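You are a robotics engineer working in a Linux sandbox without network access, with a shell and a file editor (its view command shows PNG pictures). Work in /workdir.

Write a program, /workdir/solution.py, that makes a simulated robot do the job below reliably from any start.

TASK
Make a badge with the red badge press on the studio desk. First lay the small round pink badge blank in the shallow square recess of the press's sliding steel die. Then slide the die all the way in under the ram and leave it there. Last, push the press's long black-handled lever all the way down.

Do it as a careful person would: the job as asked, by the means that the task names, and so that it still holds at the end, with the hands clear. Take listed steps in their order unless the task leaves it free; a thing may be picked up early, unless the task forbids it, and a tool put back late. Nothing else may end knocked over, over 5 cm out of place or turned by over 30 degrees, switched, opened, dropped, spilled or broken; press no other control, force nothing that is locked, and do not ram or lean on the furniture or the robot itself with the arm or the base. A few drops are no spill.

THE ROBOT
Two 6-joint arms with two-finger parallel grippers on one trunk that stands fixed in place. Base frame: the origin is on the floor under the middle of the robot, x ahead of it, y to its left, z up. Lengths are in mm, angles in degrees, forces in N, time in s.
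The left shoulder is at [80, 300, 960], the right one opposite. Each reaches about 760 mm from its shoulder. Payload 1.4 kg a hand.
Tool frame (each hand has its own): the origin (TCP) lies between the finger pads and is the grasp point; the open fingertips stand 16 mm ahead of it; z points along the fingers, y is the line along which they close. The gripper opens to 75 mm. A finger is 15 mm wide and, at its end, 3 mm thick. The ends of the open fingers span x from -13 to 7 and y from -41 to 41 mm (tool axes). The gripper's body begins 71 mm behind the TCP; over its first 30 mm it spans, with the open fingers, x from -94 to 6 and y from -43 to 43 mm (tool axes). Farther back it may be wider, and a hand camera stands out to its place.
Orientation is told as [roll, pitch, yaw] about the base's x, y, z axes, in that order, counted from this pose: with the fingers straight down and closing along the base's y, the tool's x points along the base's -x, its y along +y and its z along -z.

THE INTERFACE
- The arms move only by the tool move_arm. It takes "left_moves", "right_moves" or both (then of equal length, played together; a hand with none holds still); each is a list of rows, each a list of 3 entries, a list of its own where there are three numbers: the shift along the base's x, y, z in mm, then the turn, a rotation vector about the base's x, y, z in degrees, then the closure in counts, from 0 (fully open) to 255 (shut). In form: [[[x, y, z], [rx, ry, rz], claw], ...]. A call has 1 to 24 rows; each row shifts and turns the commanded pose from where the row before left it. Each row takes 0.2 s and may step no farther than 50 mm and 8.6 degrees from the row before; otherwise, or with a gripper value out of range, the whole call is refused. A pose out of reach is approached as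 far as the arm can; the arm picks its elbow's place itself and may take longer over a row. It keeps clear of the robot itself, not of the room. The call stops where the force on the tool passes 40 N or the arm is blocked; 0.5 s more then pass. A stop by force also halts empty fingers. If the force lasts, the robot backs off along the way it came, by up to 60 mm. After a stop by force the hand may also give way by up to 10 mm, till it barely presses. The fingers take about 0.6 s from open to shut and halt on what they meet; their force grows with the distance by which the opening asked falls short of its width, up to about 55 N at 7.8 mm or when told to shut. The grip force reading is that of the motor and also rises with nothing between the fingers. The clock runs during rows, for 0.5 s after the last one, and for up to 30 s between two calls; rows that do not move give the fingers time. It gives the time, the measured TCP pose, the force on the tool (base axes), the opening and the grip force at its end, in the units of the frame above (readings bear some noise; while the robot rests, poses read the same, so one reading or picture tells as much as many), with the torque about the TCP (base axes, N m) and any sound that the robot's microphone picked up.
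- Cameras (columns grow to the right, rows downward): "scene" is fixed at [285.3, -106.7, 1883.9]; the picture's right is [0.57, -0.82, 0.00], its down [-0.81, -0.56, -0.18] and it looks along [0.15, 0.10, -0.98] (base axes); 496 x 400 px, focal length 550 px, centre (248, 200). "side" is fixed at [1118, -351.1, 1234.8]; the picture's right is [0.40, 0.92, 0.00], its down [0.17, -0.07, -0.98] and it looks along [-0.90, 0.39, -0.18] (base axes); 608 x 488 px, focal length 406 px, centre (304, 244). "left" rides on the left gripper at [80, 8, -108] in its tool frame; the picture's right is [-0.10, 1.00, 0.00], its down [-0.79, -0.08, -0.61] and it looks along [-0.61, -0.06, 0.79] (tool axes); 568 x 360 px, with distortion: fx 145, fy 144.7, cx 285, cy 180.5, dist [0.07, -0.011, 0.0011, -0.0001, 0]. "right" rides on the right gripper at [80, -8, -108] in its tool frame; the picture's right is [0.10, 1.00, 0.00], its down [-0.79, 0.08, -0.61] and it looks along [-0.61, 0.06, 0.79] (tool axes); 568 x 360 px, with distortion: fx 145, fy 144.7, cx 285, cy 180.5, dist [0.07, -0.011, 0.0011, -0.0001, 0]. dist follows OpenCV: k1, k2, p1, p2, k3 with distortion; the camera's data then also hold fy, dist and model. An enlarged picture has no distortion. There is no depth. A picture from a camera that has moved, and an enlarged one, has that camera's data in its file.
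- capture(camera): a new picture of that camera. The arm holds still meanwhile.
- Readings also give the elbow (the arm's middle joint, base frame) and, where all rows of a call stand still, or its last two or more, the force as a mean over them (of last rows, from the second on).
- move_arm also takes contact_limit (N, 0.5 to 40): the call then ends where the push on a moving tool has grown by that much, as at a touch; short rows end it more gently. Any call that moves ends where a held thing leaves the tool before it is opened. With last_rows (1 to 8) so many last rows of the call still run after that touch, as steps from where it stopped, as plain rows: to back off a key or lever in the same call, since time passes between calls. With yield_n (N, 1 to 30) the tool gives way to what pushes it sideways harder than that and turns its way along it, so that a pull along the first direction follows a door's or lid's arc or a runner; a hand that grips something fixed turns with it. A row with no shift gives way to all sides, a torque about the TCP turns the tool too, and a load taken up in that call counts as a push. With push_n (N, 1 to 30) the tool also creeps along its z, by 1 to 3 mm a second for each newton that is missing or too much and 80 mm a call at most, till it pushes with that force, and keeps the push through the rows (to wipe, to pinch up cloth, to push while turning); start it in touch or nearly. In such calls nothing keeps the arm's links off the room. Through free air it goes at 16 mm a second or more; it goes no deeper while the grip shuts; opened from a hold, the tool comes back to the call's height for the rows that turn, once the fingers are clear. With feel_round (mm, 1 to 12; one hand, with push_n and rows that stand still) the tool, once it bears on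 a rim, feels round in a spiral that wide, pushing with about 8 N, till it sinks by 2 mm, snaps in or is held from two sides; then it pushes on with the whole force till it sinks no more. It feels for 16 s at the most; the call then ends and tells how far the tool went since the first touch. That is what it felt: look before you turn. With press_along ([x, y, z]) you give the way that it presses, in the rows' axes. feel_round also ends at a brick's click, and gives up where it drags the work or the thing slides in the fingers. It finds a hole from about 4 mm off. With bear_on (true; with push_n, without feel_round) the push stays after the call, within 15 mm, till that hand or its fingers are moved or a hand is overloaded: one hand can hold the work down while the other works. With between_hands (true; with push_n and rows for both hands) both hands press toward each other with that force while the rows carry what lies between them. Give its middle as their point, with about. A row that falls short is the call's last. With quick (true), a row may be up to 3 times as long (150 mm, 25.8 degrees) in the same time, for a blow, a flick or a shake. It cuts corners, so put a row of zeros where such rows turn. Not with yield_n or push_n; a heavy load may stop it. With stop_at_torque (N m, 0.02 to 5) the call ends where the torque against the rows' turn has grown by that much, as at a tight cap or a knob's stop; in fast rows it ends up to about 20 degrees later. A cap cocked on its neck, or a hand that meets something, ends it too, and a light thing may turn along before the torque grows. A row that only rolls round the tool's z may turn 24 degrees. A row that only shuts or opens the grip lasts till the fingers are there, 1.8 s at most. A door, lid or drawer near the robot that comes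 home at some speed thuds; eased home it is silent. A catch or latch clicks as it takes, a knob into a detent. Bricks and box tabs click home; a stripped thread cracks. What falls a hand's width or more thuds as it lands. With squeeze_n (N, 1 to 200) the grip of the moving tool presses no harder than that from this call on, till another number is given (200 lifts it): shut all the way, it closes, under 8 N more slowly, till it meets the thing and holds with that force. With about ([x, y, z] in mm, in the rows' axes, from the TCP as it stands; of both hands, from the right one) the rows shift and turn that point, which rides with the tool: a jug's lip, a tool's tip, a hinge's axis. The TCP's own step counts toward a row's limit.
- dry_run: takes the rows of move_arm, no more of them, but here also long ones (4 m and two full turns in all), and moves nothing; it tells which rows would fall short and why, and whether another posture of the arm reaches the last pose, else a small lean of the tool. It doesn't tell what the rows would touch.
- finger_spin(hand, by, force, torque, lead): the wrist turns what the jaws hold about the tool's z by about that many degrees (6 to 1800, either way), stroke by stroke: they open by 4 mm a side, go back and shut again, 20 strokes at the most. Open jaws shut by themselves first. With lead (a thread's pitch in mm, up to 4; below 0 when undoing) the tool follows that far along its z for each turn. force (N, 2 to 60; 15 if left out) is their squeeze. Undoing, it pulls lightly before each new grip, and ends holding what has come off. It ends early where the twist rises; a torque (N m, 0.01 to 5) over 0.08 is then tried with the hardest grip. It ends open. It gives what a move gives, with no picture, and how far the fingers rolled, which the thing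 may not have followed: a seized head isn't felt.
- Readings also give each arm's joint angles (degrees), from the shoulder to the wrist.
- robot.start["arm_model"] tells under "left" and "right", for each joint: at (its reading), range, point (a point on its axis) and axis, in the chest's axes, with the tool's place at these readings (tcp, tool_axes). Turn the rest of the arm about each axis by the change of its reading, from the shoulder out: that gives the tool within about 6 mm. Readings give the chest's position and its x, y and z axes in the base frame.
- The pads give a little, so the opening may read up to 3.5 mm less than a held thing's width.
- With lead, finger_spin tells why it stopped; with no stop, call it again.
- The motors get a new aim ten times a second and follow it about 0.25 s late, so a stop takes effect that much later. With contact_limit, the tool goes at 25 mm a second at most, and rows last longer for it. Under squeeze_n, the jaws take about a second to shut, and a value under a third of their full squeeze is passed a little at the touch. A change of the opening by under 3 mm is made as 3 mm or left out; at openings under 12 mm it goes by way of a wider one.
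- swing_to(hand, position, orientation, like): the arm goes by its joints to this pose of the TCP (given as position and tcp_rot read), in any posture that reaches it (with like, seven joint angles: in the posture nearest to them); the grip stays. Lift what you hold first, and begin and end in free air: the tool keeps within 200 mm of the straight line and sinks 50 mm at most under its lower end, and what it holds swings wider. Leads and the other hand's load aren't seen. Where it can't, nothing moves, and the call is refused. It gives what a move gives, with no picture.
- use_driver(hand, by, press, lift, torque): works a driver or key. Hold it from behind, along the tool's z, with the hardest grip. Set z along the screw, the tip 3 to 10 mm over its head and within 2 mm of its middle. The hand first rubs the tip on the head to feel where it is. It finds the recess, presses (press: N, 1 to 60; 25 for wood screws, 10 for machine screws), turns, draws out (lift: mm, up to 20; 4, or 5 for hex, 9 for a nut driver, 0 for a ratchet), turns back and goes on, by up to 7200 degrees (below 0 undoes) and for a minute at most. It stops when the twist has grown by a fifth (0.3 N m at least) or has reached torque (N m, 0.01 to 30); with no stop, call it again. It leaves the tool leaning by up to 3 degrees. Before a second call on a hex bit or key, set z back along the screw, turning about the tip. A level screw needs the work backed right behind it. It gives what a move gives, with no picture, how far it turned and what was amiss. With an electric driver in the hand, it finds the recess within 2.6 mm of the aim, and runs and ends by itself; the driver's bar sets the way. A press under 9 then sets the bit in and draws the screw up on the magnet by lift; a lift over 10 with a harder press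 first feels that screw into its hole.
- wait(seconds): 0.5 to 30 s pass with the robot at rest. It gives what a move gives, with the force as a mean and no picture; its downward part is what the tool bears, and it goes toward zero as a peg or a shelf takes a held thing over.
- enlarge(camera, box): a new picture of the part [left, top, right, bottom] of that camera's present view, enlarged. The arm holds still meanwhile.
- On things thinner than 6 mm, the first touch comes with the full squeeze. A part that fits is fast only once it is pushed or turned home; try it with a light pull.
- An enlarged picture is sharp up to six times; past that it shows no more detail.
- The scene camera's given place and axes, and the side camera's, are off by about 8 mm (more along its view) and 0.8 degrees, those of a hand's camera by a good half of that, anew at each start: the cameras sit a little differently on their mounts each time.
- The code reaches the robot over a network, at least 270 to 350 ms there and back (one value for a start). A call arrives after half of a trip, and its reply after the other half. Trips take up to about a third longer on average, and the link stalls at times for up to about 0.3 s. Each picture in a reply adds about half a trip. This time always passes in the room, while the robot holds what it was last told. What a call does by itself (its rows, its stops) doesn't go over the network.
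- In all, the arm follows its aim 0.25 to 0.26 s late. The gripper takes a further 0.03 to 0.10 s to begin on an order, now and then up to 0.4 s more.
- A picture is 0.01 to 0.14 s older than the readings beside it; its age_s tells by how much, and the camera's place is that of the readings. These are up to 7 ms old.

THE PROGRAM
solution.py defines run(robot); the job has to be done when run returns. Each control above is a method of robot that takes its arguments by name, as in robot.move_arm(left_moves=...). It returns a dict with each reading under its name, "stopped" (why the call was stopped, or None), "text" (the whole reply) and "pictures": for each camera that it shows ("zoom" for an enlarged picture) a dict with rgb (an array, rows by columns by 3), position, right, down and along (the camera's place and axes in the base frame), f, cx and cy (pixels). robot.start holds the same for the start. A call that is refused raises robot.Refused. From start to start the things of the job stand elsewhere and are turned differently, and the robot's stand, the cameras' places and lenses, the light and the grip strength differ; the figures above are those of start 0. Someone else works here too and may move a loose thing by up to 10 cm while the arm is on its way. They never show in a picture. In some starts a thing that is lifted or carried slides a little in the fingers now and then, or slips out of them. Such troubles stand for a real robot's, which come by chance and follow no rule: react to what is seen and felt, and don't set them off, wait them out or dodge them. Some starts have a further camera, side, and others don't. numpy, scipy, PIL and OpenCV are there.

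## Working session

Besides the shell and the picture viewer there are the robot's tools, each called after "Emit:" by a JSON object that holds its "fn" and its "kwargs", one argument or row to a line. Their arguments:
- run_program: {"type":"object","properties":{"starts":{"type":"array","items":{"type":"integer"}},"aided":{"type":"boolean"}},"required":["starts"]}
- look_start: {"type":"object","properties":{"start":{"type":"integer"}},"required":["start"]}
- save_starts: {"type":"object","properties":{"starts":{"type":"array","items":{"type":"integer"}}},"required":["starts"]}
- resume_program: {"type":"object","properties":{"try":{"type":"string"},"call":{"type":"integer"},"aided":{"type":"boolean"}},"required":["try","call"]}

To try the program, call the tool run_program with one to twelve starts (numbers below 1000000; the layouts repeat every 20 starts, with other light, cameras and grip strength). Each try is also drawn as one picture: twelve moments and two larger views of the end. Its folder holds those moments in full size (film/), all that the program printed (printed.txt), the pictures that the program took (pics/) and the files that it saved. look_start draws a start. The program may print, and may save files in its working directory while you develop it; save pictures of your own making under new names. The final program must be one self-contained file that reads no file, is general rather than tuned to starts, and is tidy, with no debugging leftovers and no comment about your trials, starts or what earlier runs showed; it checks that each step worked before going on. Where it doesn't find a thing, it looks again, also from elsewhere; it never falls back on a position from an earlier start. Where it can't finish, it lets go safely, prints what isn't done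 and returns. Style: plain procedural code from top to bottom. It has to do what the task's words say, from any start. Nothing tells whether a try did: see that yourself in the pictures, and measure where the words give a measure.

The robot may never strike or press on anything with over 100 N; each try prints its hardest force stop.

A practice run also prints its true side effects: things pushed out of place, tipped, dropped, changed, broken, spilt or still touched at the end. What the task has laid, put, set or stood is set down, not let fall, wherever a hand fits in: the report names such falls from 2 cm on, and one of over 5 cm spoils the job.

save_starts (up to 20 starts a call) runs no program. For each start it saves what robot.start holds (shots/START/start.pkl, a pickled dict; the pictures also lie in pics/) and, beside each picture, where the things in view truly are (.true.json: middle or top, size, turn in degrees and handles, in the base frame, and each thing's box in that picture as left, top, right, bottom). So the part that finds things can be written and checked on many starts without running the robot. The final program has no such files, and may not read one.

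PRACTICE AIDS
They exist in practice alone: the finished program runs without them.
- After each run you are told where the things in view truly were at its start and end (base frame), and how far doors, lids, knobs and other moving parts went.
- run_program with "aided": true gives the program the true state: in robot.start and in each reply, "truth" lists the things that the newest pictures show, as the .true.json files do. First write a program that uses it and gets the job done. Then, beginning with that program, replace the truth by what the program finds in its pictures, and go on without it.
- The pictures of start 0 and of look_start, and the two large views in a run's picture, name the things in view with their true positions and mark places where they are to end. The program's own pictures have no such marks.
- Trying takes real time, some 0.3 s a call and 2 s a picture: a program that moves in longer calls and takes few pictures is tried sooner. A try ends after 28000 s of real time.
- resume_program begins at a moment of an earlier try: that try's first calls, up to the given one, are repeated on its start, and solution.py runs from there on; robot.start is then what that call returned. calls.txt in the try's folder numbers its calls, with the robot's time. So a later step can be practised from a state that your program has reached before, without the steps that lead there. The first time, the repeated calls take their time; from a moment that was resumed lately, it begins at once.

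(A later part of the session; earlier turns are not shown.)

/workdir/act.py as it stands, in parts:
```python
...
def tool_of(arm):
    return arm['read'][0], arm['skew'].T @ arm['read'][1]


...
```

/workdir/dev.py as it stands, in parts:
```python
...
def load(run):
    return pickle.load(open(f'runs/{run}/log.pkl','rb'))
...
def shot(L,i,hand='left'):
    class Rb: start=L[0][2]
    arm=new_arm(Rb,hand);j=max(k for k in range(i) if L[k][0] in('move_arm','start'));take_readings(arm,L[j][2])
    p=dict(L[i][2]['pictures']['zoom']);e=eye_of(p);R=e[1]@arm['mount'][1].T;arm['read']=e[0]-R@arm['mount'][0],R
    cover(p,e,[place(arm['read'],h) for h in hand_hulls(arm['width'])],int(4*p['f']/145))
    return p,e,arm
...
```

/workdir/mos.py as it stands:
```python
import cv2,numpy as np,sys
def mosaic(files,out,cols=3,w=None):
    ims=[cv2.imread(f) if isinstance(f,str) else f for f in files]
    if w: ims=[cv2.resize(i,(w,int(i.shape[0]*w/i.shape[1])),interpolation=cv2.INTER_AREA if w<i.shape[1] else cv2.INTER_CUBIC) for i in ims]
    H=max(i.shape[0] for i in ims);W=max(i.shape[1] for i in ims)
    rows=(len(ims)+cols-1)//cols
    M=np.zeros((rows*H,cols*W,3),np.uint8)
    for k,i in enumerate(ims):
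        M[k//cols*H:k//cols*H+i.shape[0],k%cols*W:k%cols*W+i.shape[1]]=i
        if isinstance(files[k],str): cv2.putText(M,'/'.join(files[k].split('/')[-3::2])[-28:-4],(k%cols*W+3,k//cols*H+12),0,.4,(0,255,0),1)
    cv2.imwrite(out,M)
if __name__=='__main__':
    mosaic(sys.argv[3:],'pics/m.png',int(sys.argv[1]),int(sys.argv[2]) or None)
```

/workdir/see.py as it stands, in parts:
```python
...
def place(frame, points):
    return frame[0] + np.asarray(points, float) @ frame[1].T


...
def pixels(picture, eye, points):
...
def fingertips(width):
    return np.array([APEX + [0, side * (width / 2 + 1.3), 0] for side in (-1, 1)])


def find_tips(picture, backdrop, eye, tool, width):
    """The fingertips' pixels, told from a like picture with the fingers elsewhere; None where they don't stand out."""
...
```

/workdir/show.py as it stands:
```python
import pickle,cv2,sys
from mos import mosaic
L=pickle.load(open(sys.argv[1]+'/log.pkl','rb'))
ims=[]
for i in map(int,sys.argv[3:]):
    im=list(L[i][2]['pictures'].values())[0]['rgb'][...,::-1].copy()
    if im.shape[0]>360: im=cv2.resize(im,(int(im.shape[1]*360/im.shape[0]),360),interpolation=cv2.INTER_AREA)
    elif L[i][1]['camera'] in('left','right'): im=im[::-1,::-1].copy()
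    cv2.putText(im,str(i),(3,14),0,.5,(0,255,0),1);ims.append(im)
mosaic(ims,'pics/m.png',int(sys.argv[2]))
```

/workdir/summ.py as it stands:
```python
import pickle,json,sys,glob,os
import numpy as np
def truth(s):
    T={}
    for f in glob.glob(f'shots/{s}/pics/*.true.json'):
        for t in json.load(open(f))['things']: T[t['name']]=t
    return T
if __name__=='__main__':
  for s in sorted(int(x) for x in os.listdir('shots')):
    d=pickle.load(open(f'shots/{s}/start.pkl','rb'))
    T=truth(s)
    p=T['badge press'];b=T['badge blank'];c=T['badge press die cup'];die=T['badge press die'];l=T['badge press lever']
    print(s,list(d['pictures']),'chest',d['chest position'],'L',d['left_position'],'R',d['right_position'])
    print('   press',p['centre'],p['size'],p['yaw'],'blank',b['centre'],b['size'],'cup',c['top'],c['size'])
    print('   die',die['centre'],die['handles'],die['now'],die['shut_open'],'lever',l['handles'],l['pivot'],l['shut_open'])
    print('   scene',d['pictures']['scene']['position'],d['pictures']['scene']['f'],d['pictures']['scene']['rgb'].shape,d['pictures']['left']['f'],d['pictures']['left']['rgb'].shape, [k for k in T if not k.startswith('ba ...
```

```bash
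cd /workdir && cut -c1-170 runs/013_start0/out.txt | grep -v "truth" | head -230
```

```text
#1 afar scene [562.68 -114.22 732.07] 0.95
#2 travel [-117.97 11.02 132.18] miss [-0.89 2.18 3.06]
#3 press span 0 share 0.21 slide -14.67 shift [-14.55 17.06 40.72] turn [9.44 -9.11 -2.78]
#3 press span 10 share 0.93 slide 0.08 shift [15.45 -18.28 10.16] turn [-0.05 0.95 -2.62]
#5 blank afar scene [546.58 -75.98 818.72] 0.13
#6 blank afar scene [477.34 -31.14 602.13] 0.33
#7 blank afar scene [481.40 -29.58 574.17] 0.33
#9 blank afar left [561.16 40.80 746.77] 1.00
#11 travel [-138.32 120.58 66.41] miss [1.40 -1.12 6.17]
#15 lens [-7.21 2.15 4.28 -10.11] res [-7.89 -27.21 -2.62 -6.00 6.41 20.82 4.10 12.39]
#16 ring [562.68 45.06 746.13] [0.00 0.00] share 1.00
#16 seat [-49.78 127.96 -37.33] tilt 0.00
#16 pick -26.88 28.00 askew False
#19 ring [562.60 45.14 746.49] [0.00 0.00] share 1.00
#19 grasp error [5.94 0.04 13.93] slope -0.08
#21 ring [562.65 45.17 746.47] [0.00 0.00] share 1.00
#21 grasp error [3.41 -0.81 1.05] slope -0.09
#23 ring [562.88 45.15 746.46] [0.00 0.00] share 1.00
#23 grasp error [6.35 -0.87 0.94] slope 0.07
#25 ring [562.68 45.56 746.33] [0.00 0.00] share 1.00
#25 grasp error [5.36 -1.50 1.00] slope -0.05
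#27 ring [562.80 45.56 746.09] [0.00 0.00] share 1.00
#27 grasp error [1.04 -1.07 1.12] slope -0.04
#28 closed 36.70
#32 ring [561.15 50.05 761.53] [-1.02 0.92] share 0.62
#32 held [-1.82 1.69 -2.65] [-1.02 0.92] 36.70
#33   !! ['left hand out of reach, approached as far as the arm can: row 6 (row 6: the arm is stretched; short by 9.0 mm and 6.0 degrees)']
#34   !! ['left hand out of reach, approached as far as the arm can: row 1 (row 1: the arm is stretched; short by 9.0 mm and 3.0 degrees)']
#35   !! ['left hand out of reach, approached as far as the arm can: row 1 (row 1: the arm is stretched; short by 10.0 mm and 5.0 degrees)']
#36   !! ['left hand out of reach, approached as far as the arm can: row 1 (row 1: the arm is stretched; short by 12.0 mm and 5.0 degrees)']
#37 press span 0 share 0.47 slide 3.56 shift [-1.33 -12.49 -2.42] turn [0.46 -1.42 1.31]
#37 press span 10 share 0.46 slide -0.99 shift [6.66 -18.09 -8.27] turn [-2.25 -1.00 4.19]
#42 blank afar scene [476.52 -31.58 605.97] 0.33
#43 blank afar scene [481.14 -29.73 575.58] 0.33
#44 blank afar scene [576.18 -153.22 989.62] 0.19
#46 blank afar left [584.98 15.97 748.22] 1.00
#47   !! ["left hand out of reach, approached as far as the arm can: row 1 (row 1: the arm can't take that pose from this posture; short by 11.0 mm and"]
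#50 travel [-101.65 119.03 66.41] miss [-0.50 -0.06 4.37]
#54 lens [0.09 -1.85 -0.57 0.43] res [0.06 -0.35 -0.57 0.03 0.15 0.23 0.37 0.09]
#55 ring [583.14 16.37 747.60] [0.00 0.00] share 1.00
#55 seat [-15.07 121.93 -35.86] tilt 0.00
#55 pick -28.46 28.00 askew False
#58 ring [584.02 18.80 747.50] [0.00 0.00] share 1.00
#58 grasp error [2.67 -7.11 9.33] slope -0.32
#60 ring [584.39 18.59 747.26] [0.00 0.00] share 1.00
#60 grasp error [3.64 2.18 0.63] slope -0.18
#62 ring [584.23 18.90 747.57] [0.00 0.00] share 1.00
#62 grasp error [-0.24 -1.84 0.53] slope 0.00
#63 closed 36.70
#66 ring [582.22 21.32 758.67] [1.12 -0.23] share 1.00
#66 held [-3.30 -0.12 -2.49] [1.12 -0.23] 36.70
#67   !! ['left hand out of reach, approached as far as the arm can: row 5 (row 5: the arm is stretched; short by 4.0 mm and 6.0 degrees)']
#68   !! ['left hand out of reach, approached as far as the arm can: row 1 (row 1: the arm is stretched; short by 7.0 mm and 5.0 degrees)']
#69   !! ['left hand out of reach, approached as far as the arm can: row 1 (row 1: the arm is stretched; short by 4.0 mm and 4.0 degrees)']
#70 press span 0 share 0.55 slide 1.42 shift [1.92 -15.05 -6.31] turn [-0.96 -1.42 1.90]
#70 press span 10 share 0.55 slide 1.41 shift [1.94 -15.06 -6.33] turn [-0.96 -1.42 1.91]
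#75 blank afar scene [477.51 -31.09 598.77] 0.33
#76 blank afar scene [481.19 -29.73 575.31] 0.31
#77 blank afar scene [587.58 -154.81 955.43] 0.17
#79 blank afar left [584.23 11.92 748.09] 1.00
#80   !! ['left hand out of reach, approached as far as the arm can: row 1 (row 1: the arm is stretched; short by 11.0 mm and 0.0 degrees)']
#83 travel [-99.57 115.98 66.41] miss [0.27 -1.42 11.97]
#84 ring [583.91 12.27 747.29] [0.00 0.00] share 1.00
#84 seat [-11.64 119.55 -36.18] tilt 0.00
#84 pick -28.77 28.00 askew False
#87 ring [584.98 14.45 747.45] [0.00 0.00] share 1.00
#87 grasp error [1.50 -3.90 10.99] slope 0.16
#89 ring [585.04 14.39 747.44] [0.00 0.00] share 1.00
#89 grasp error [3.44 1.04 0.54] slope -0.05
#91 ring [584.76 14.54 747.56] [0.00 0.00] share 1.00
#91 grasp error [3.29 -0.88 0.51] slope -0.02
#93 ring [584.94 14.71 747.57] [0.00 0.00] share 1.00
#93 grasp error [-0.33 -1.59 0.54] slope 0.04
#94 closed 37.40
#97 ring [584.05 15.06 761.22] [-0.40 0.50] share 1.00
#97 held [-3.89 -0.27 -2.14] [-0.40 0.50] 37.10
#98   !! ['left hand out of reach, approached as far as the arm can: row 4 (row 4: the arm is stretched; short by 3.0 mm and 7.0 degrees)']
#99 press span 0 share 0.46 slide 2.57 shift [-1.51 -10.84 -5.88] turn [0.24 -0.63 1.12]
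#99 press span 10 share 0.46 slide 2.56 shift [-1.50 -10.86 -5.90] turn [0.23 -0.63 1.11]
#105 blank afar scene [475.12 -32.21 615.68] 0.33
#106 blank afar scene [474.36 -32.07 618.87] 0.25
#107 blank afar scene [590.82 -155.94 943.54] 0.19
#109 blank afar left [590.00 9.88 748.10] 1.00
#110   !! ['left hand out of reach, approached as far as the arm can: row 1 (row 1: the arm is stretched; short by 11.0 mm and 0.0 degrees)']
#112 travel [-94.53 118.58 66.36] miss [2.66 -1.33 10.43]
#113 ring [589.36 9.12 747.81] [0.00 0.00] share 1.00
#113 seat [-5.55 121.14 -35.66] tilt 0.00
#113 pick -28.78 28.00 askew False
#116 ring [590.70 11.80 748.18] [0.00 0.00] share 1.00
#116 grasp error [-0.03 -6.54 4.64] slope -0.21
#118 ring [590.40 11.65 747.55] [0.00 0.00] share 1.00
#118 grasp error [4.00 2.27 9.62] slope -0.04
#120 ring [590.69 11.93 747.88] [0.00 0.00] share 1.00
#120 grasp error [-1.72 -1.84 0.53] slope 0.03
#121 closed 37.80
#124 ring [589.05 14.35 762.70] [0.96 -0.27] share 1.00
#124 held [-4.63 -0.16 -1.71] [0.96 -0.27] 37.80
#125   !! ['left hand out of reach, approached as far as the arm can: row 3 (row 3: the arm is stretched; short by 4.0 mm and 7.0 degrees)']
#126   !! ['left hand out of reach, approached as far as the arm can: row 2 (row 2: the arm is stretched; short by 2.0 mm and 5.0 degrees)']
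#127 press span 0 share 0.45 slide 0.21 shift [-0.17 -10.63 -4.68] turn [-1.37 -0.34 2.32]
#127 press span 10 share 0.46 slide 0.17 shift [-0.09 -10.67 -4.75] turn [-1.40 -0.33 2.34]
#133 blank afar scene [474.97 -32.10 617.56] 0.35
#134 blank afar scene [478.28 -30.76 595.04] 0.30
#135 blank afar scene [577.65 -153.42 985.27] 0.17
#137 blank afar left [586.66 8.74 748.17] 1.00
#138   !! ['left hand out of reach, approached as far as the arm can: row 1 (row 1: the arm is stretched; short by 10.0 mm and 0.0 degrees)']
#141 travel [-95.61 115.71 66.41] miss [0.34 -0.95 5.37]
#142 ring [587.55 9.87 747.90] [0.00 0.00] share 1.00
#142 seat [-7.36 120.40 -35.56] tilt 0.00
#142 pick -28.80 28.00 askew False
#145 ring [588.24 11.03 747.45] [0.00 0.00] share 1.00
#145 grasp error [4.62 -2.43 13.46] slope -0.10
#147 ring [587.93 11.25 747.57] [0.00 0.00] share 1.00
#147 grasp error [1.86 0.28 0.58] slope -0.02
#149 ring [588.06 11.08 747.64] [0.00 0.00] share 1.00
#149 grasp error [-0.36 0.25 0.61] slope -0.03
#150 closed 37.10
#154 ring [589.09 13.41 764.60] [-0.62 0.60] share 1.00
#154 held [-2.91 0.05 -2.65] [-0.62 0.60] 37.10
#155   !! ['left hand out of reach, approached as far as the arm can: row 4 (row 4: the arm is stretched; short by 2.0 mm and 4.0 degrees)']
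#156   !! ['left hand out of reach, approached as far as the arm can: row 1 (row 1: the arm is stretched; short by 4.0 mm and 3.0 degrees)']
#157 press span 0 share 0.58 slide 1.21 shift [6.04 -14.87 -5.08] turn [-1.22 -1.20 2.36]
#157 press span 10 share 0.58 slide 1.23 shift [5.98 -14.83 -5.04] turn [-1.20 -1.19 2.33]
#161 press span 0 share 0.88 slide -0.00 shift [-2.33 14.16 8.10] turn [1.07 1.34 -2.17]
#162 ring [497.10 -94.34 799.86] [-1.25 2.60] share 1.00
#162 held [-2.90 0.03 -2.68] [-1.25 2.60] 37.10
#162 place error [3.45 -15.98] gap 11.10 slope 0.13
#164 press span 0 share 0.82 slide 0.12 shift [-0.57 2.29 -0.81] turn [0.06 0.03 0.18]
#165 ring [508.89 -85.48 811.87] [-1.82 1.81] share 1.00
#165 held [-2.91 0.03 -2.65] [-1.82 1.81] 37.10
#165 place error [6.01 -3.67] gap 23.96 slope 1.09
#167 press span 0 share 0.86 slide 0.08 shift [0.08 0.13 -0.13] turn [-0.07 0.09 -0.05]
#168 ring [506.60 -78.97 791.65] [-0.27 0.53] share 1.00
#168 held [-2.93 0.03 -2.62] [-0.27 0.53] 37.10
#168 place error [-0.24 -0.82] gap 3.93 slope 0.24
#170 press span 0 share 0.89 slide 0.10 shift [-0.11 0.14 0.03] turn [-0.03 -0.00 0.02]
#171 ring [507.33 -78.11 789.54] [-0.17 0.62] share 1.00
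#171 held [-2.92 0.03 -2.65] [-0.17 0.62] 37.10
#171 place error [-0.23 0.16] gap 1.78 slope 0.12
#175 press span 0 share 0.93 slide 0.08 shift [0.48 -0.38 0.75] turn [-0.05 -0.00 0.02]
#176 ring [507.39 -78.31 786.59] [0.00 0.00] share 1.00
#176 seat [-0.49 0.41 0.79] tilt 0.00
#177 travel [-134.01 0.00 97.26] miss [0.60 5.07 -5.71]
#180 knob 16.00 [-132.77 -0.38 43.98]
#181   !! ['stopped in row 5 (left hand): the arm was blocked; the commanded pose is now the measured one']
#181 home False
#186 travel [-117.97 11.02 132.18] miss [-0.06 0.70 1.56]
#187 press span 0 share 0.84 slide 65.97 shift [0.62 0.46 -1.26] turn [0.05 -0.19 -0.03]
#188 travel [-70.87 0.00 96.72] miss [0.71 1.82 -1.78]
#191 knob 16.00 [-66.90 -0.81 44.00]
#192 station force 2.71 behind 5.93 off [-4.76 3.62 -3.58]
#193 station force 3.41 behind 5.78 off [-4.44 3.73 -3.08]
#194 station force 4.10 behind 5.76 off [-3.11 5.04 -2.57]
#195 station force 4.30 behind 1.73 off [-0.99 1.45 -1.95]
#196 station force 4.54 behind 1.94 off [-1.48 1.27 -2.03]
#197 station force 4.43 behind -0.89 off [-0.16 -1.42 -1.80]
#198 stop force 6.43 behind -3.08 off [1.94 -2.42 -1.00]
#199 stop force 8.43 behind -4.07 off [2.24 -3.52 -1.30]
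#200 stop force 10.43 behind -4.49 off [2.64 -3.72 -0.60]
#200 home True
#205 travel [-117.97 11.02 132.18] miss [1.28 -1.12 1.56]
#206 press span 0 share 0.75 slide 115.84 shift [-0.28 0.00 0.06] turn [0.11 -0.01 0.01]
#212 fork [10.66 -26.57 354.13] 30.80
#213 station force 2.94 behind 7.82 off [1.46 -1.75 9.46]
#214 station force 4.16 behind 10.21 off [1.24 -0.53 12.99]
#215 station force 5.27 behind 9.21 off [1.54 0.55 11.14]
#216 station force 6.52 behind 10.42 off [2.00 1.95 12.25]
#217 station force 7.53 behind 8.47 off [-0.17 4.76 11.11]
#218 station force 7.35 behind -1.51 off [-5.23 9.63 2.22]
#219 station force 8.16 behind 6.75 off [-4.03 7.71 9.02]
#220 station force 9.09 behind 7.75 off [-5.92 7.57 9.16]
#221 station force 9.69 behind 4.99 off [-6.84 9.53 5.60]
#222 station force 11.71 behind 16.86 off [-6.21 7.72 16.86]
#223 stop force 13.71 behind 15.86 off [-6.21 9.12 15.86]
#224 stop force 15.71 behind 15.36 off [-6.71 9.02 15.36]
#225 stop force 17.71 behind 14.76 off [-6.71 9.42 14.76]
#226 stop force 19.71 behind 12.26 off [-8.21 10.42 12.26]
#227 stop force 21.71 behind 7.26 off [-8.61 11.02 7.26]
#227 down False
#232 Traceback (most recent call last):
  File "solution.py", line 1090, in run
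    try: _run(_Spy(robot))
         ~~~~^^^^^^^^^^^^^
  File "solution.py", line 1060, in run
    push_lever(robot, arm, press)
    ~~~~~~~~~~^^^^^^^^^^^^^^^^^^^
  File "solution.py", line 1049, in push_lever
    raise RuntimeError('the lever does not go all the way down')
RuntimeError: the lever does not go all the way down
```

View /workdir/runs/013_start0/film.png

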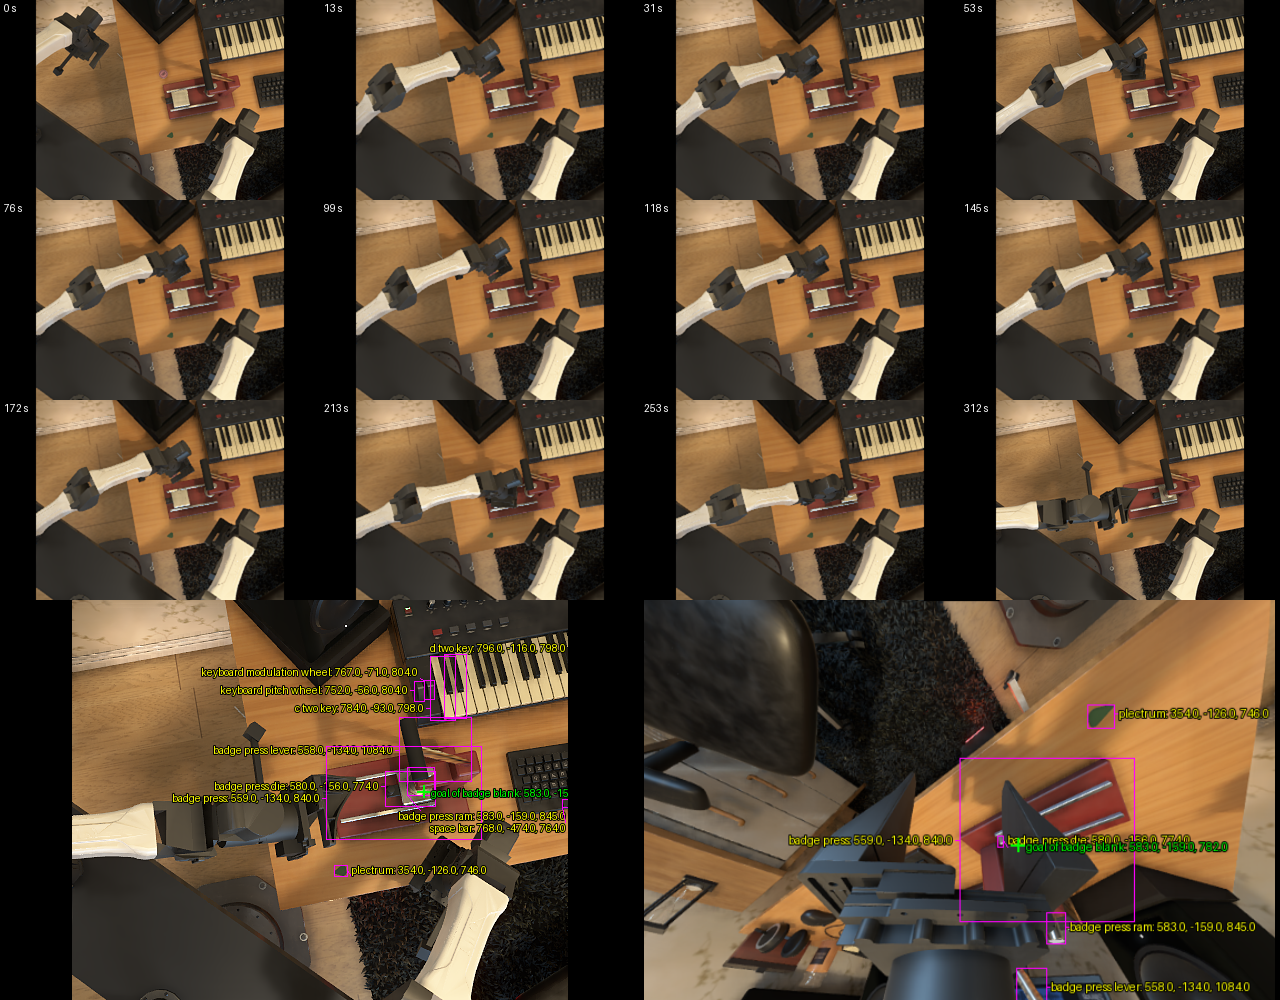

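```bash
cd /workdir && grep truth runs/013_start0/out.txt | tail -32 | cut -c1-120; cat > t16.py <<'E'
from dev import *
L=load(sys.argv[1]);aim=np.array(L[0][2]['left_position'])
for i,(n,k,r) in enumerate(L):
    if n=='move_arm' and 'left_moves' in k:
        aim=aim+np.sum([x[0] for x in k['left_moves']],0)
        lag=aim-r['left_position']
        if i in map(int,sys.argv[2:]) or i>210: print(i,lag,r['left_contact_force'],r['left_joint angles'],'OOR' if 'out of reach' in r['text'] else '',r['stopped'] or '')
        if r['stopped']: aim=np.array(r['left_position'])
print(L[33][2]['text'][:700])
E
python3 t16.py 013_start0 32 31 33 34 35 36 38 39 49 50 66 69 82 83 111 140 160 180 181; python3 show.py runs/013_start0 3 37 70 157 13 15 206
```

```text
#156   truth 191.70 [578.0, 13.0, 773.0] 1 0.00 -0.00 [559.0, -134.0, 840.0]
#158   truth 194.90 [540.0, -35.0, 785.0] 2 0.00 -0.00 [559.0, -134.0, 840.0]
#159   truth 195.90 [538.0, -39.0, 795.0] 2 0.00 -0.00 [559.0, -134.0, 840.0]
#160   truth 197.70 [493.0, -92.0, 797.0] 3 0.00 -0.00 [559.0, -134.0, 840.0]
#163   truth 201.20 [504.0, -85.0, 810.0] 3 0.00 -0.00 [559.0, -134.0, 840.0]
#166   truth 204.70 [501.0, -78.0, 790.0] 0 0.00 -0.00 [559.0, -134.0, 840.0]
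#169   truth 208.20 [502.0, -78.0, 788.0] 1 0.00 -0.00 [559.0, -134.0, 840.0]
#172   truth 210.60 [502.0, -77.0, 784.0] 0 0.00 -0.00 [559.0, -134.0, 840.0]
#181   truth 225.20 [548.0, -124.0, 784.0] 0 65.20 -0.00 [559.0, -134.0, 840.0]
#182   truth 226.40 [548.0, -124.0, 784.0] 0 65.30 -0.00 [559.0, -134.0, 840.0]
#192   truth 244.20 [550.0, -125.0, 784.0] 0 67.20 -0.00 [559.0, -134.0, 840.0]
#193   truth 245.20 [555.0, -131.0, 784.0] 0 75.10 -0.00 [559.0, -134.0, 840.0]
#194   truth 246.20 [561.0, -136.0, 784.0] 0 83.00 -0.00 [559.0, -134.0, 840.0]
#195   truth 247.20 [569.0, -144.0, 784.0] 0 94.60 -0.00 [559.0, -134.0, 840.0]
#196   truth 248.20 [574.0, -150.0, 784.0] 0 101.90 -0.00 [559.0, -134.0, 840.0]
#197   truth 249.30 [582.0, -157.0, 784.0] 0 112.90 -0.00 [559.0, -134.0, 840.0]
#198   truth 251.00 [583.0, -159.0, 784.0] 0 114.80 -0.00 [559.0, -134.0, 840.0]
#199   truth 252.60 [583.0, -159.0, 784.0] 0 115.00 -0.00 [559.0, -134.0, 840.0]
#213   truth 277.40 [583.0, -159.0, 784.0] 0 115.00 1.70 [559.0, -134.0, 840.0]
#214   truth 278.90 [583.0, -159.0, 784.0] 0 115.00 7.30 [559.0, -134.0, 840.0]
#215   truth 280.30 [583.0, -159.0, 784.0] 0 115.00 13.60 [559.0, -134.0, 840.0]
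#216   truth 281.50 [583.0, -159.0, 784.0] 0 115.00 19.40 [559.0, -134.0, 840.0]
#217   truth 282.70 [583.0, -159.0, 784.0] 0 115.00 25.90 [559.0, -134.0, 840.0]
#218   truth 283.90 [583.0, -159.0, 784.0] 0 115.00 34.40 [559.0, -134.0, 840.0]
#219   truth 285.10 [583.0, -159.0, 784.0] 0 115.00 38.80 [559.0, -134.0, 840.0]
#220   truth 286.30 [583.0, -159.0, 784.0] 0 115.00 44.90 [559.0, -134.0, 840.0]
#221   truth 287.60 [583.0, -159.0, 784.0] 0 115.00 50.90 [559.0, -134.0, 840.0]
#222   truth 288.60 [583.0, -159.0, 784.0] 0 115.00 51.10 [559.0, -134.0, 840.0]
#223   truth 290.40 [583.0, -159.0, 784.0] 0 115.00 51.20 [559.0, -134.0, 840.0]
#225   truth 293.60 [584.0, -159.0, 784.0] 0 115.00 51.20 [559.0, -134.0, 840.0]
#228   truth 302.50 [584.0, -159.0, 784.0] 0 115.00 17.30 [559.0, -134.0, 840.0]
#229   truth 305.70 [584.0, -159.0, 784.0] 0 115.00 -0.00 [559.0, -134.0, 840.0]
31 [ 5.09 -1.86 12.3 ] [1.3, -1.1, -2.1] [26.4, 60.7, 0.0, 61.4, 31.2, 88.4, -2.4]  
33 [  0.2   -3.32 -11.12] [0.0, -0.2, 1.6] [26.0, 79.9, 0.0, 15.5, 58.5, 74.2, -30.3] OOR 
34 [  4.09  -9.95 -16.88] [1.9, 0.0, -0.5] [26.0, 80.9, 0.0, 16.6, 59.3, 74.2, -31.1] OOR 
35 [  5.38 -14.99 -28.55] [-4.9, 2.4, 2.7] [26.0, 80.1, 0.0, 17.1, 58.8, 74.1, -31.1] OOR 
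36 [  7.08 -20.33 -39.41] [-1.2, 0.8, 0.2] [26.1, 80.8, 0.0, 15.9, 59.5, 74.0, -31.9] OOR 
38 [  7.38 -20.13 -40.35] [5.5, -3.2, 1.3] [26.0, 79.8, 0.0, 26.2, 50.6, 73.6, -32.1]  
39 [  6.48 -19.53 -40.25] [1.5, -1.7, 1.8] [25.9, 79.8, 0.0, 26.3, 50.1, 73.4, -32.2]  
49 [  9.87 -26.25  17.79] [-7.1, 4.2, -2.0] [28.1, 68.6, 0.0, 32.5, 52.2, 88.0, -2.5]  
50 [ 10.37 -26.19  13.42] [-5.9, 5.3, -0.8] [28.3, 67.5, 0.0, 39.4, 45.6, 88.5, -2.3]  
69 [  7.84 -25.91 -13.37] [-0.6, -0.8, 1.8] [26.8, 81.6, 0.0, 15.3, 58.6, 76.5, -26.9] OOR 
82 [  7.53 -33.13  43.15] [-2.7, 1.7, -0.5] [28.7, 68.3, 0.0, 31.2, 52.4, 88.3, -2.1]  
83 [  7.26 -31.71  31.18] [-6.1, 3.9, 1.3] [28.7, 67.1, 0.0, 38.7, 46.0, 88.4, -2.1]  
111 [ 14.78 -38.99  93.79] [9.9, -4.8, -1.6] [28.2, 67.5, 0.0, 34.5, 49.0, 88.3, -2.8]  
140 [ 19.2  -46.6  134.19] [0.0, 0.0, -3.0] [28.9, 72.2, 0.0, 24.8, 56.0, 88.5, -2.3]  
160 [ 16.59 -47.12 122.93] [9.6, -6.3, -1.2] [39.9, 65.8, 0.0, 43.1, 43.8, 77.4, -21.2]  
180 [ 12.81 -44.39 108.49] [-0.4, 0.0, 1.1] [39.0, 49.2, 0.0, 76.7, 25.2, 85.4, -6.3]  
181 [-25.6   20.55  17.12] [-0.6, 0.2, 1.7] [40.9, 50.3, 0.0, 96.7, -27.9, 97.4, 16.5]  stopped in row 5 (left hand): the arm was blocked; the commanded pose is now the measured one
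211 [ 1.17  0.64 10.96] [-3.7, 3.0, -3.0] [46.7, 52.2, 0.0, 29.9, 36.8, 89.4, -89.3]  
212 [ 0.47  1.14 10.86] [4.5, -4.8, 2.1] [46.7, 51.8, 0.0, 31.0, 35.8, 89.3, -89.3]  
213 [ -4.42   5.63 -23.97] [7.5, -7.9, 6.9] [47.1, 48.9, 0.0, 36.9, 34.3, 90.3, -89.6]  
214 [ -7.43   7.4  -34.07] [-0.6, 0.2, 2.2] [47.1, 49.8, 0.0, 32.8, 46.9, 90.5, -89.8]  
215 [-12.29  10.3  -39.95] [-2.5, 5.7, 0.8] [47.2, 50.0, 0.0, 32.7, 54.4, 90.6, -89.8]  
216 [-17.25  12.52 -47.57] [2.9, -4.2, 8.7] [47.2, 48.3, 0.0, 37.5, 56.9, 90.9, -89.8]  
217 [-19.63  12.98 -52.03] [2.8, -2.8, 10.4] [47.2, 47.9, 0.0, 40.6, 60.5, 90.6, -89.6]  
218 [-18.11  10.39 -47.58] [0.3, -1.6, 9.3] [47.3, 46.5, 0.0, 48.2, 59.9, 90.6, -89.4]  
219 [-17.92  10.09 -51.2 ] [-1.3, 0.8, 9.9] [47.3, 46.3, 0.0, 51.6, 59.1, 90.6, -89.4]  
220 [-16.85   9.73 -52.86] [-3.1, 3.1, 10.9] [47.5, 47.5, 0.0, 53.9, 59.0, 90.6, -89.3]  
221 [-16.37   6.87 -51.26] [-7.0, 8.1, 9.8] [47.5, 50.3, 0.0, 53.3, 60.7, 90.5, -89.2]  
222 [-16.83   7.66 -63.64] [-6.1, 7.5, 14.7] [47.6, 50.6, 0.0, 53.1, 60.8, 90.6, -89.2]  
223 [-27.3   13.59 -80.57] [-2.6, 2.3, 19.8] [47.5, 51.0, 0.0, 52.4, 61.6, 90.5, -89.2]  
224 [-32.18  17.53 -88.65] [-3.3, 4.7, 21.7] [47.5, 51.1, 0.0, 52.4, 61.7, 90.5, -89.2]  
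225 [-37.67  21.08 -96.4 ] [-5.6, 6.4, 23.4] [47.5, 51.5, 0.0, 51.6, 62.4, 90.5, -89.2]  
226 [ -41.77   24.14 -102.01] [-4.0, 4.1, 25.1] [47.5, 51.4, 0.0, 52.3, 62.2, 90.5, -89.2]  
227 [ -47.07   27.71 -104.88] [-4.7, 5.6, 25.2] [47.5, 52.1, 0.0, 52.1, 62.4, 90.4, -89.2]  
228 [-11.01   7.61 -29.24] [4.9, -4.3, 5.8] [47.3, 47.5, 0.0, 38.6, 53.6, 91.3, -89.9]  
229 [ 0.28 -1.9  -0.62] [-0.1, 0.0, -0.3] [47.0, 50.3, 0.0, 33.6, 34.0, 90.6, -89.5]  
230 [-0.12 -1.    1.98] [-4.3, 3.7, -2.0] [47.0, 50.2, 0.0, 34.4, 33.2, 90.6, -89.6]  
231 [ 1.15 -1.71 -1.94] [-4.6, 4.4, -2.4] [46.9, 50.9, 0.0, 31.5, 35.4, 89.7, -89.4]  
232 [-3.21 -1.5   6.7 ] [5.9, -3.8, 2.2] [47.2, 7.4, 0.0, 103.2, 9.1, 89.7, -89.1]  
clock: 44.4
left_position: [589.6, 14.5, 811.0]
left_tcp_rot: [0.8, -30.3, -60.3]
left_contact_force: [0.0, -0.2, 1.6]
left_ft_torque: [0.0, -0.06, 0.04]
left_gripper_width: 36.7
left_grasp_force: 15.5
left_joint angles: [26.0, 79.9, 0.0, 15.5, 58.5, 74.2, -30.3]
left_elbow: [311.9, 177.0, 1006.1]
left hand out of reach, approached as far as the arm can: row 6 (row 6: the arm is stretched; short by 9.0 mm and 6.0 degrees)
right_position: [397.5, -297.8, 884.0]
right_tcp_rot: [0.3, 0.0, 0.5]
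right_contact_force: [-0.6, 0.0, -0.7]
right_ft_torque: [-0.01, 0.02, -0.03]
right_gripper_width: 74.9
right_grasp_force: 0.1
right_joint angles: [0.2, 26.8, 0.0, 93.3, 59.9, 89.7, -0.2]
right_elbow: [199
```

View /workdir/pics/m.png

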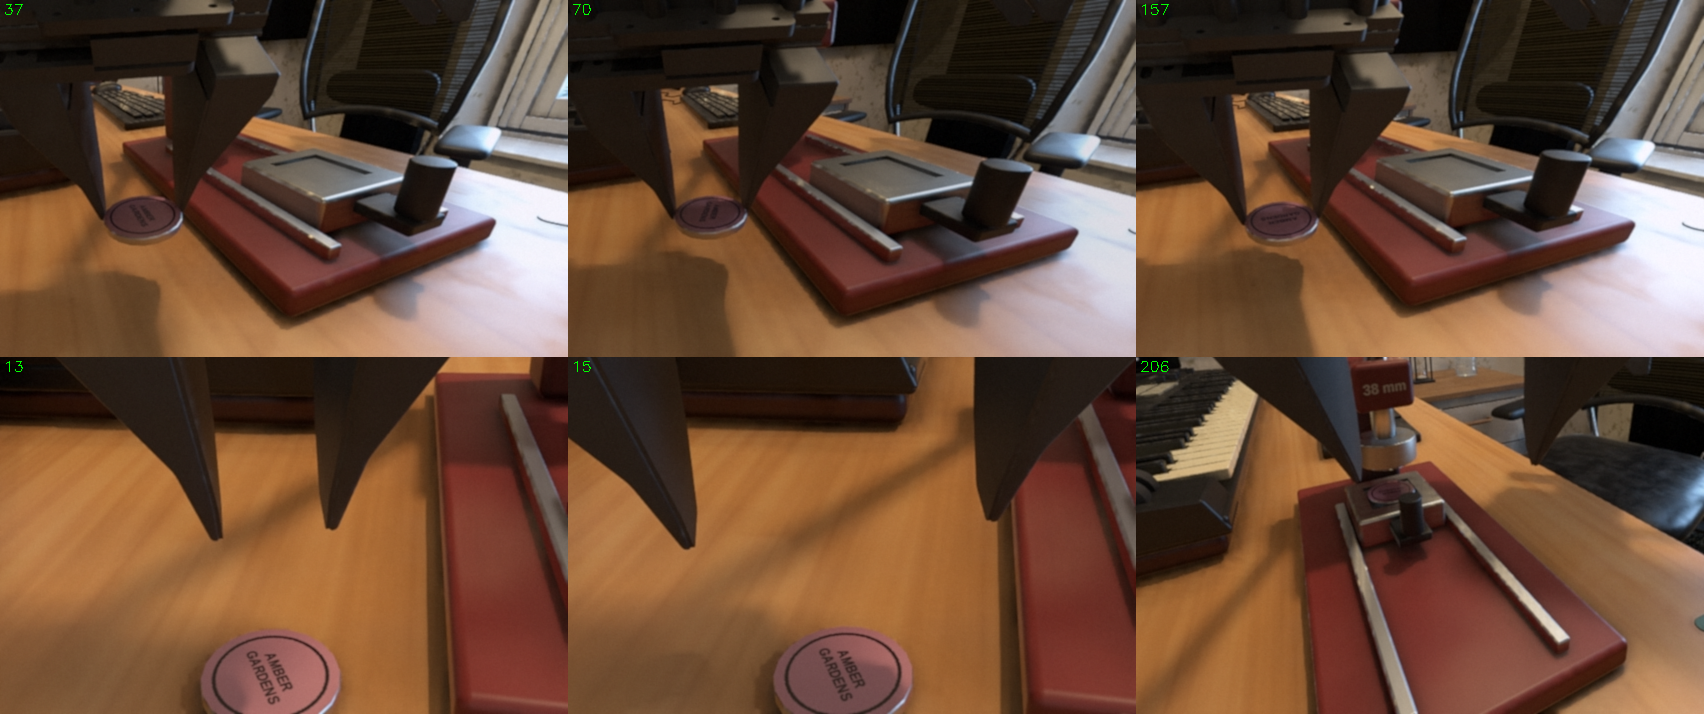

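```bash
cd /workdir && python3 - <<'E'
from dev import *
T=truth(0)
for k in ('badge press ram','badge press lever','badge press die'): print({a:b for a,b in T[k].items() if a!='box'})
L=load('013_start0')
sh=[]
for i in (13,15):
    p,e,arm=shot(L,i);sh.append((p,e,tool_of(arm),arm['width']))
for a,b in zip(sh,sh[::-1]):
    print(a[3],find_tips(a[0],b[0],*a[1:]),pixels(a[0],a[1],place(a[2],fingertips(a[3]))),a[1][0])
E
```

```text
{'name': 'badge press ram', 'centre': [583.0, -159.0, 845.0], 'moves': 'slides', 'axis': [0.0, 0.0, -1.0], 'now': 0.0, 'shut_open': [0.0, 29.0]}
{'name': 'badge press lever', 'centre': [558.0, -133.0, 1084.0], 'handles': [[537.0, -113.0, 1125.0]], 'moves': 'turns', 'axis': [-0.71, -0.71, 0.0], 'pivot': [631.0, -206.0, 935.0], 'now': -0.0, 'shut_open': [0.0, 55.0]}
{'name': 'badge press die', 'centre': [499.0, -75.0, 774.0], 'handles': [[463.0, -39.0, 797.0]], 'moves': 'slides', 'axis': [0.71, -0.71, 0.0], 'now': 0.0, 'shut_open': [0.0, 115.0]}
24.6 [[234.98 184.  ]
 [351.15 173.9 ]] [[227.97 185.64]
 [343.17 176.  ]] [451.8 113.4 871.5]
69.8 [[121.92 126.92]
 [447.55 164.95]] [[134.18 193.49]
 [440.88 167.83]] [451.7 114.  871.3]
```

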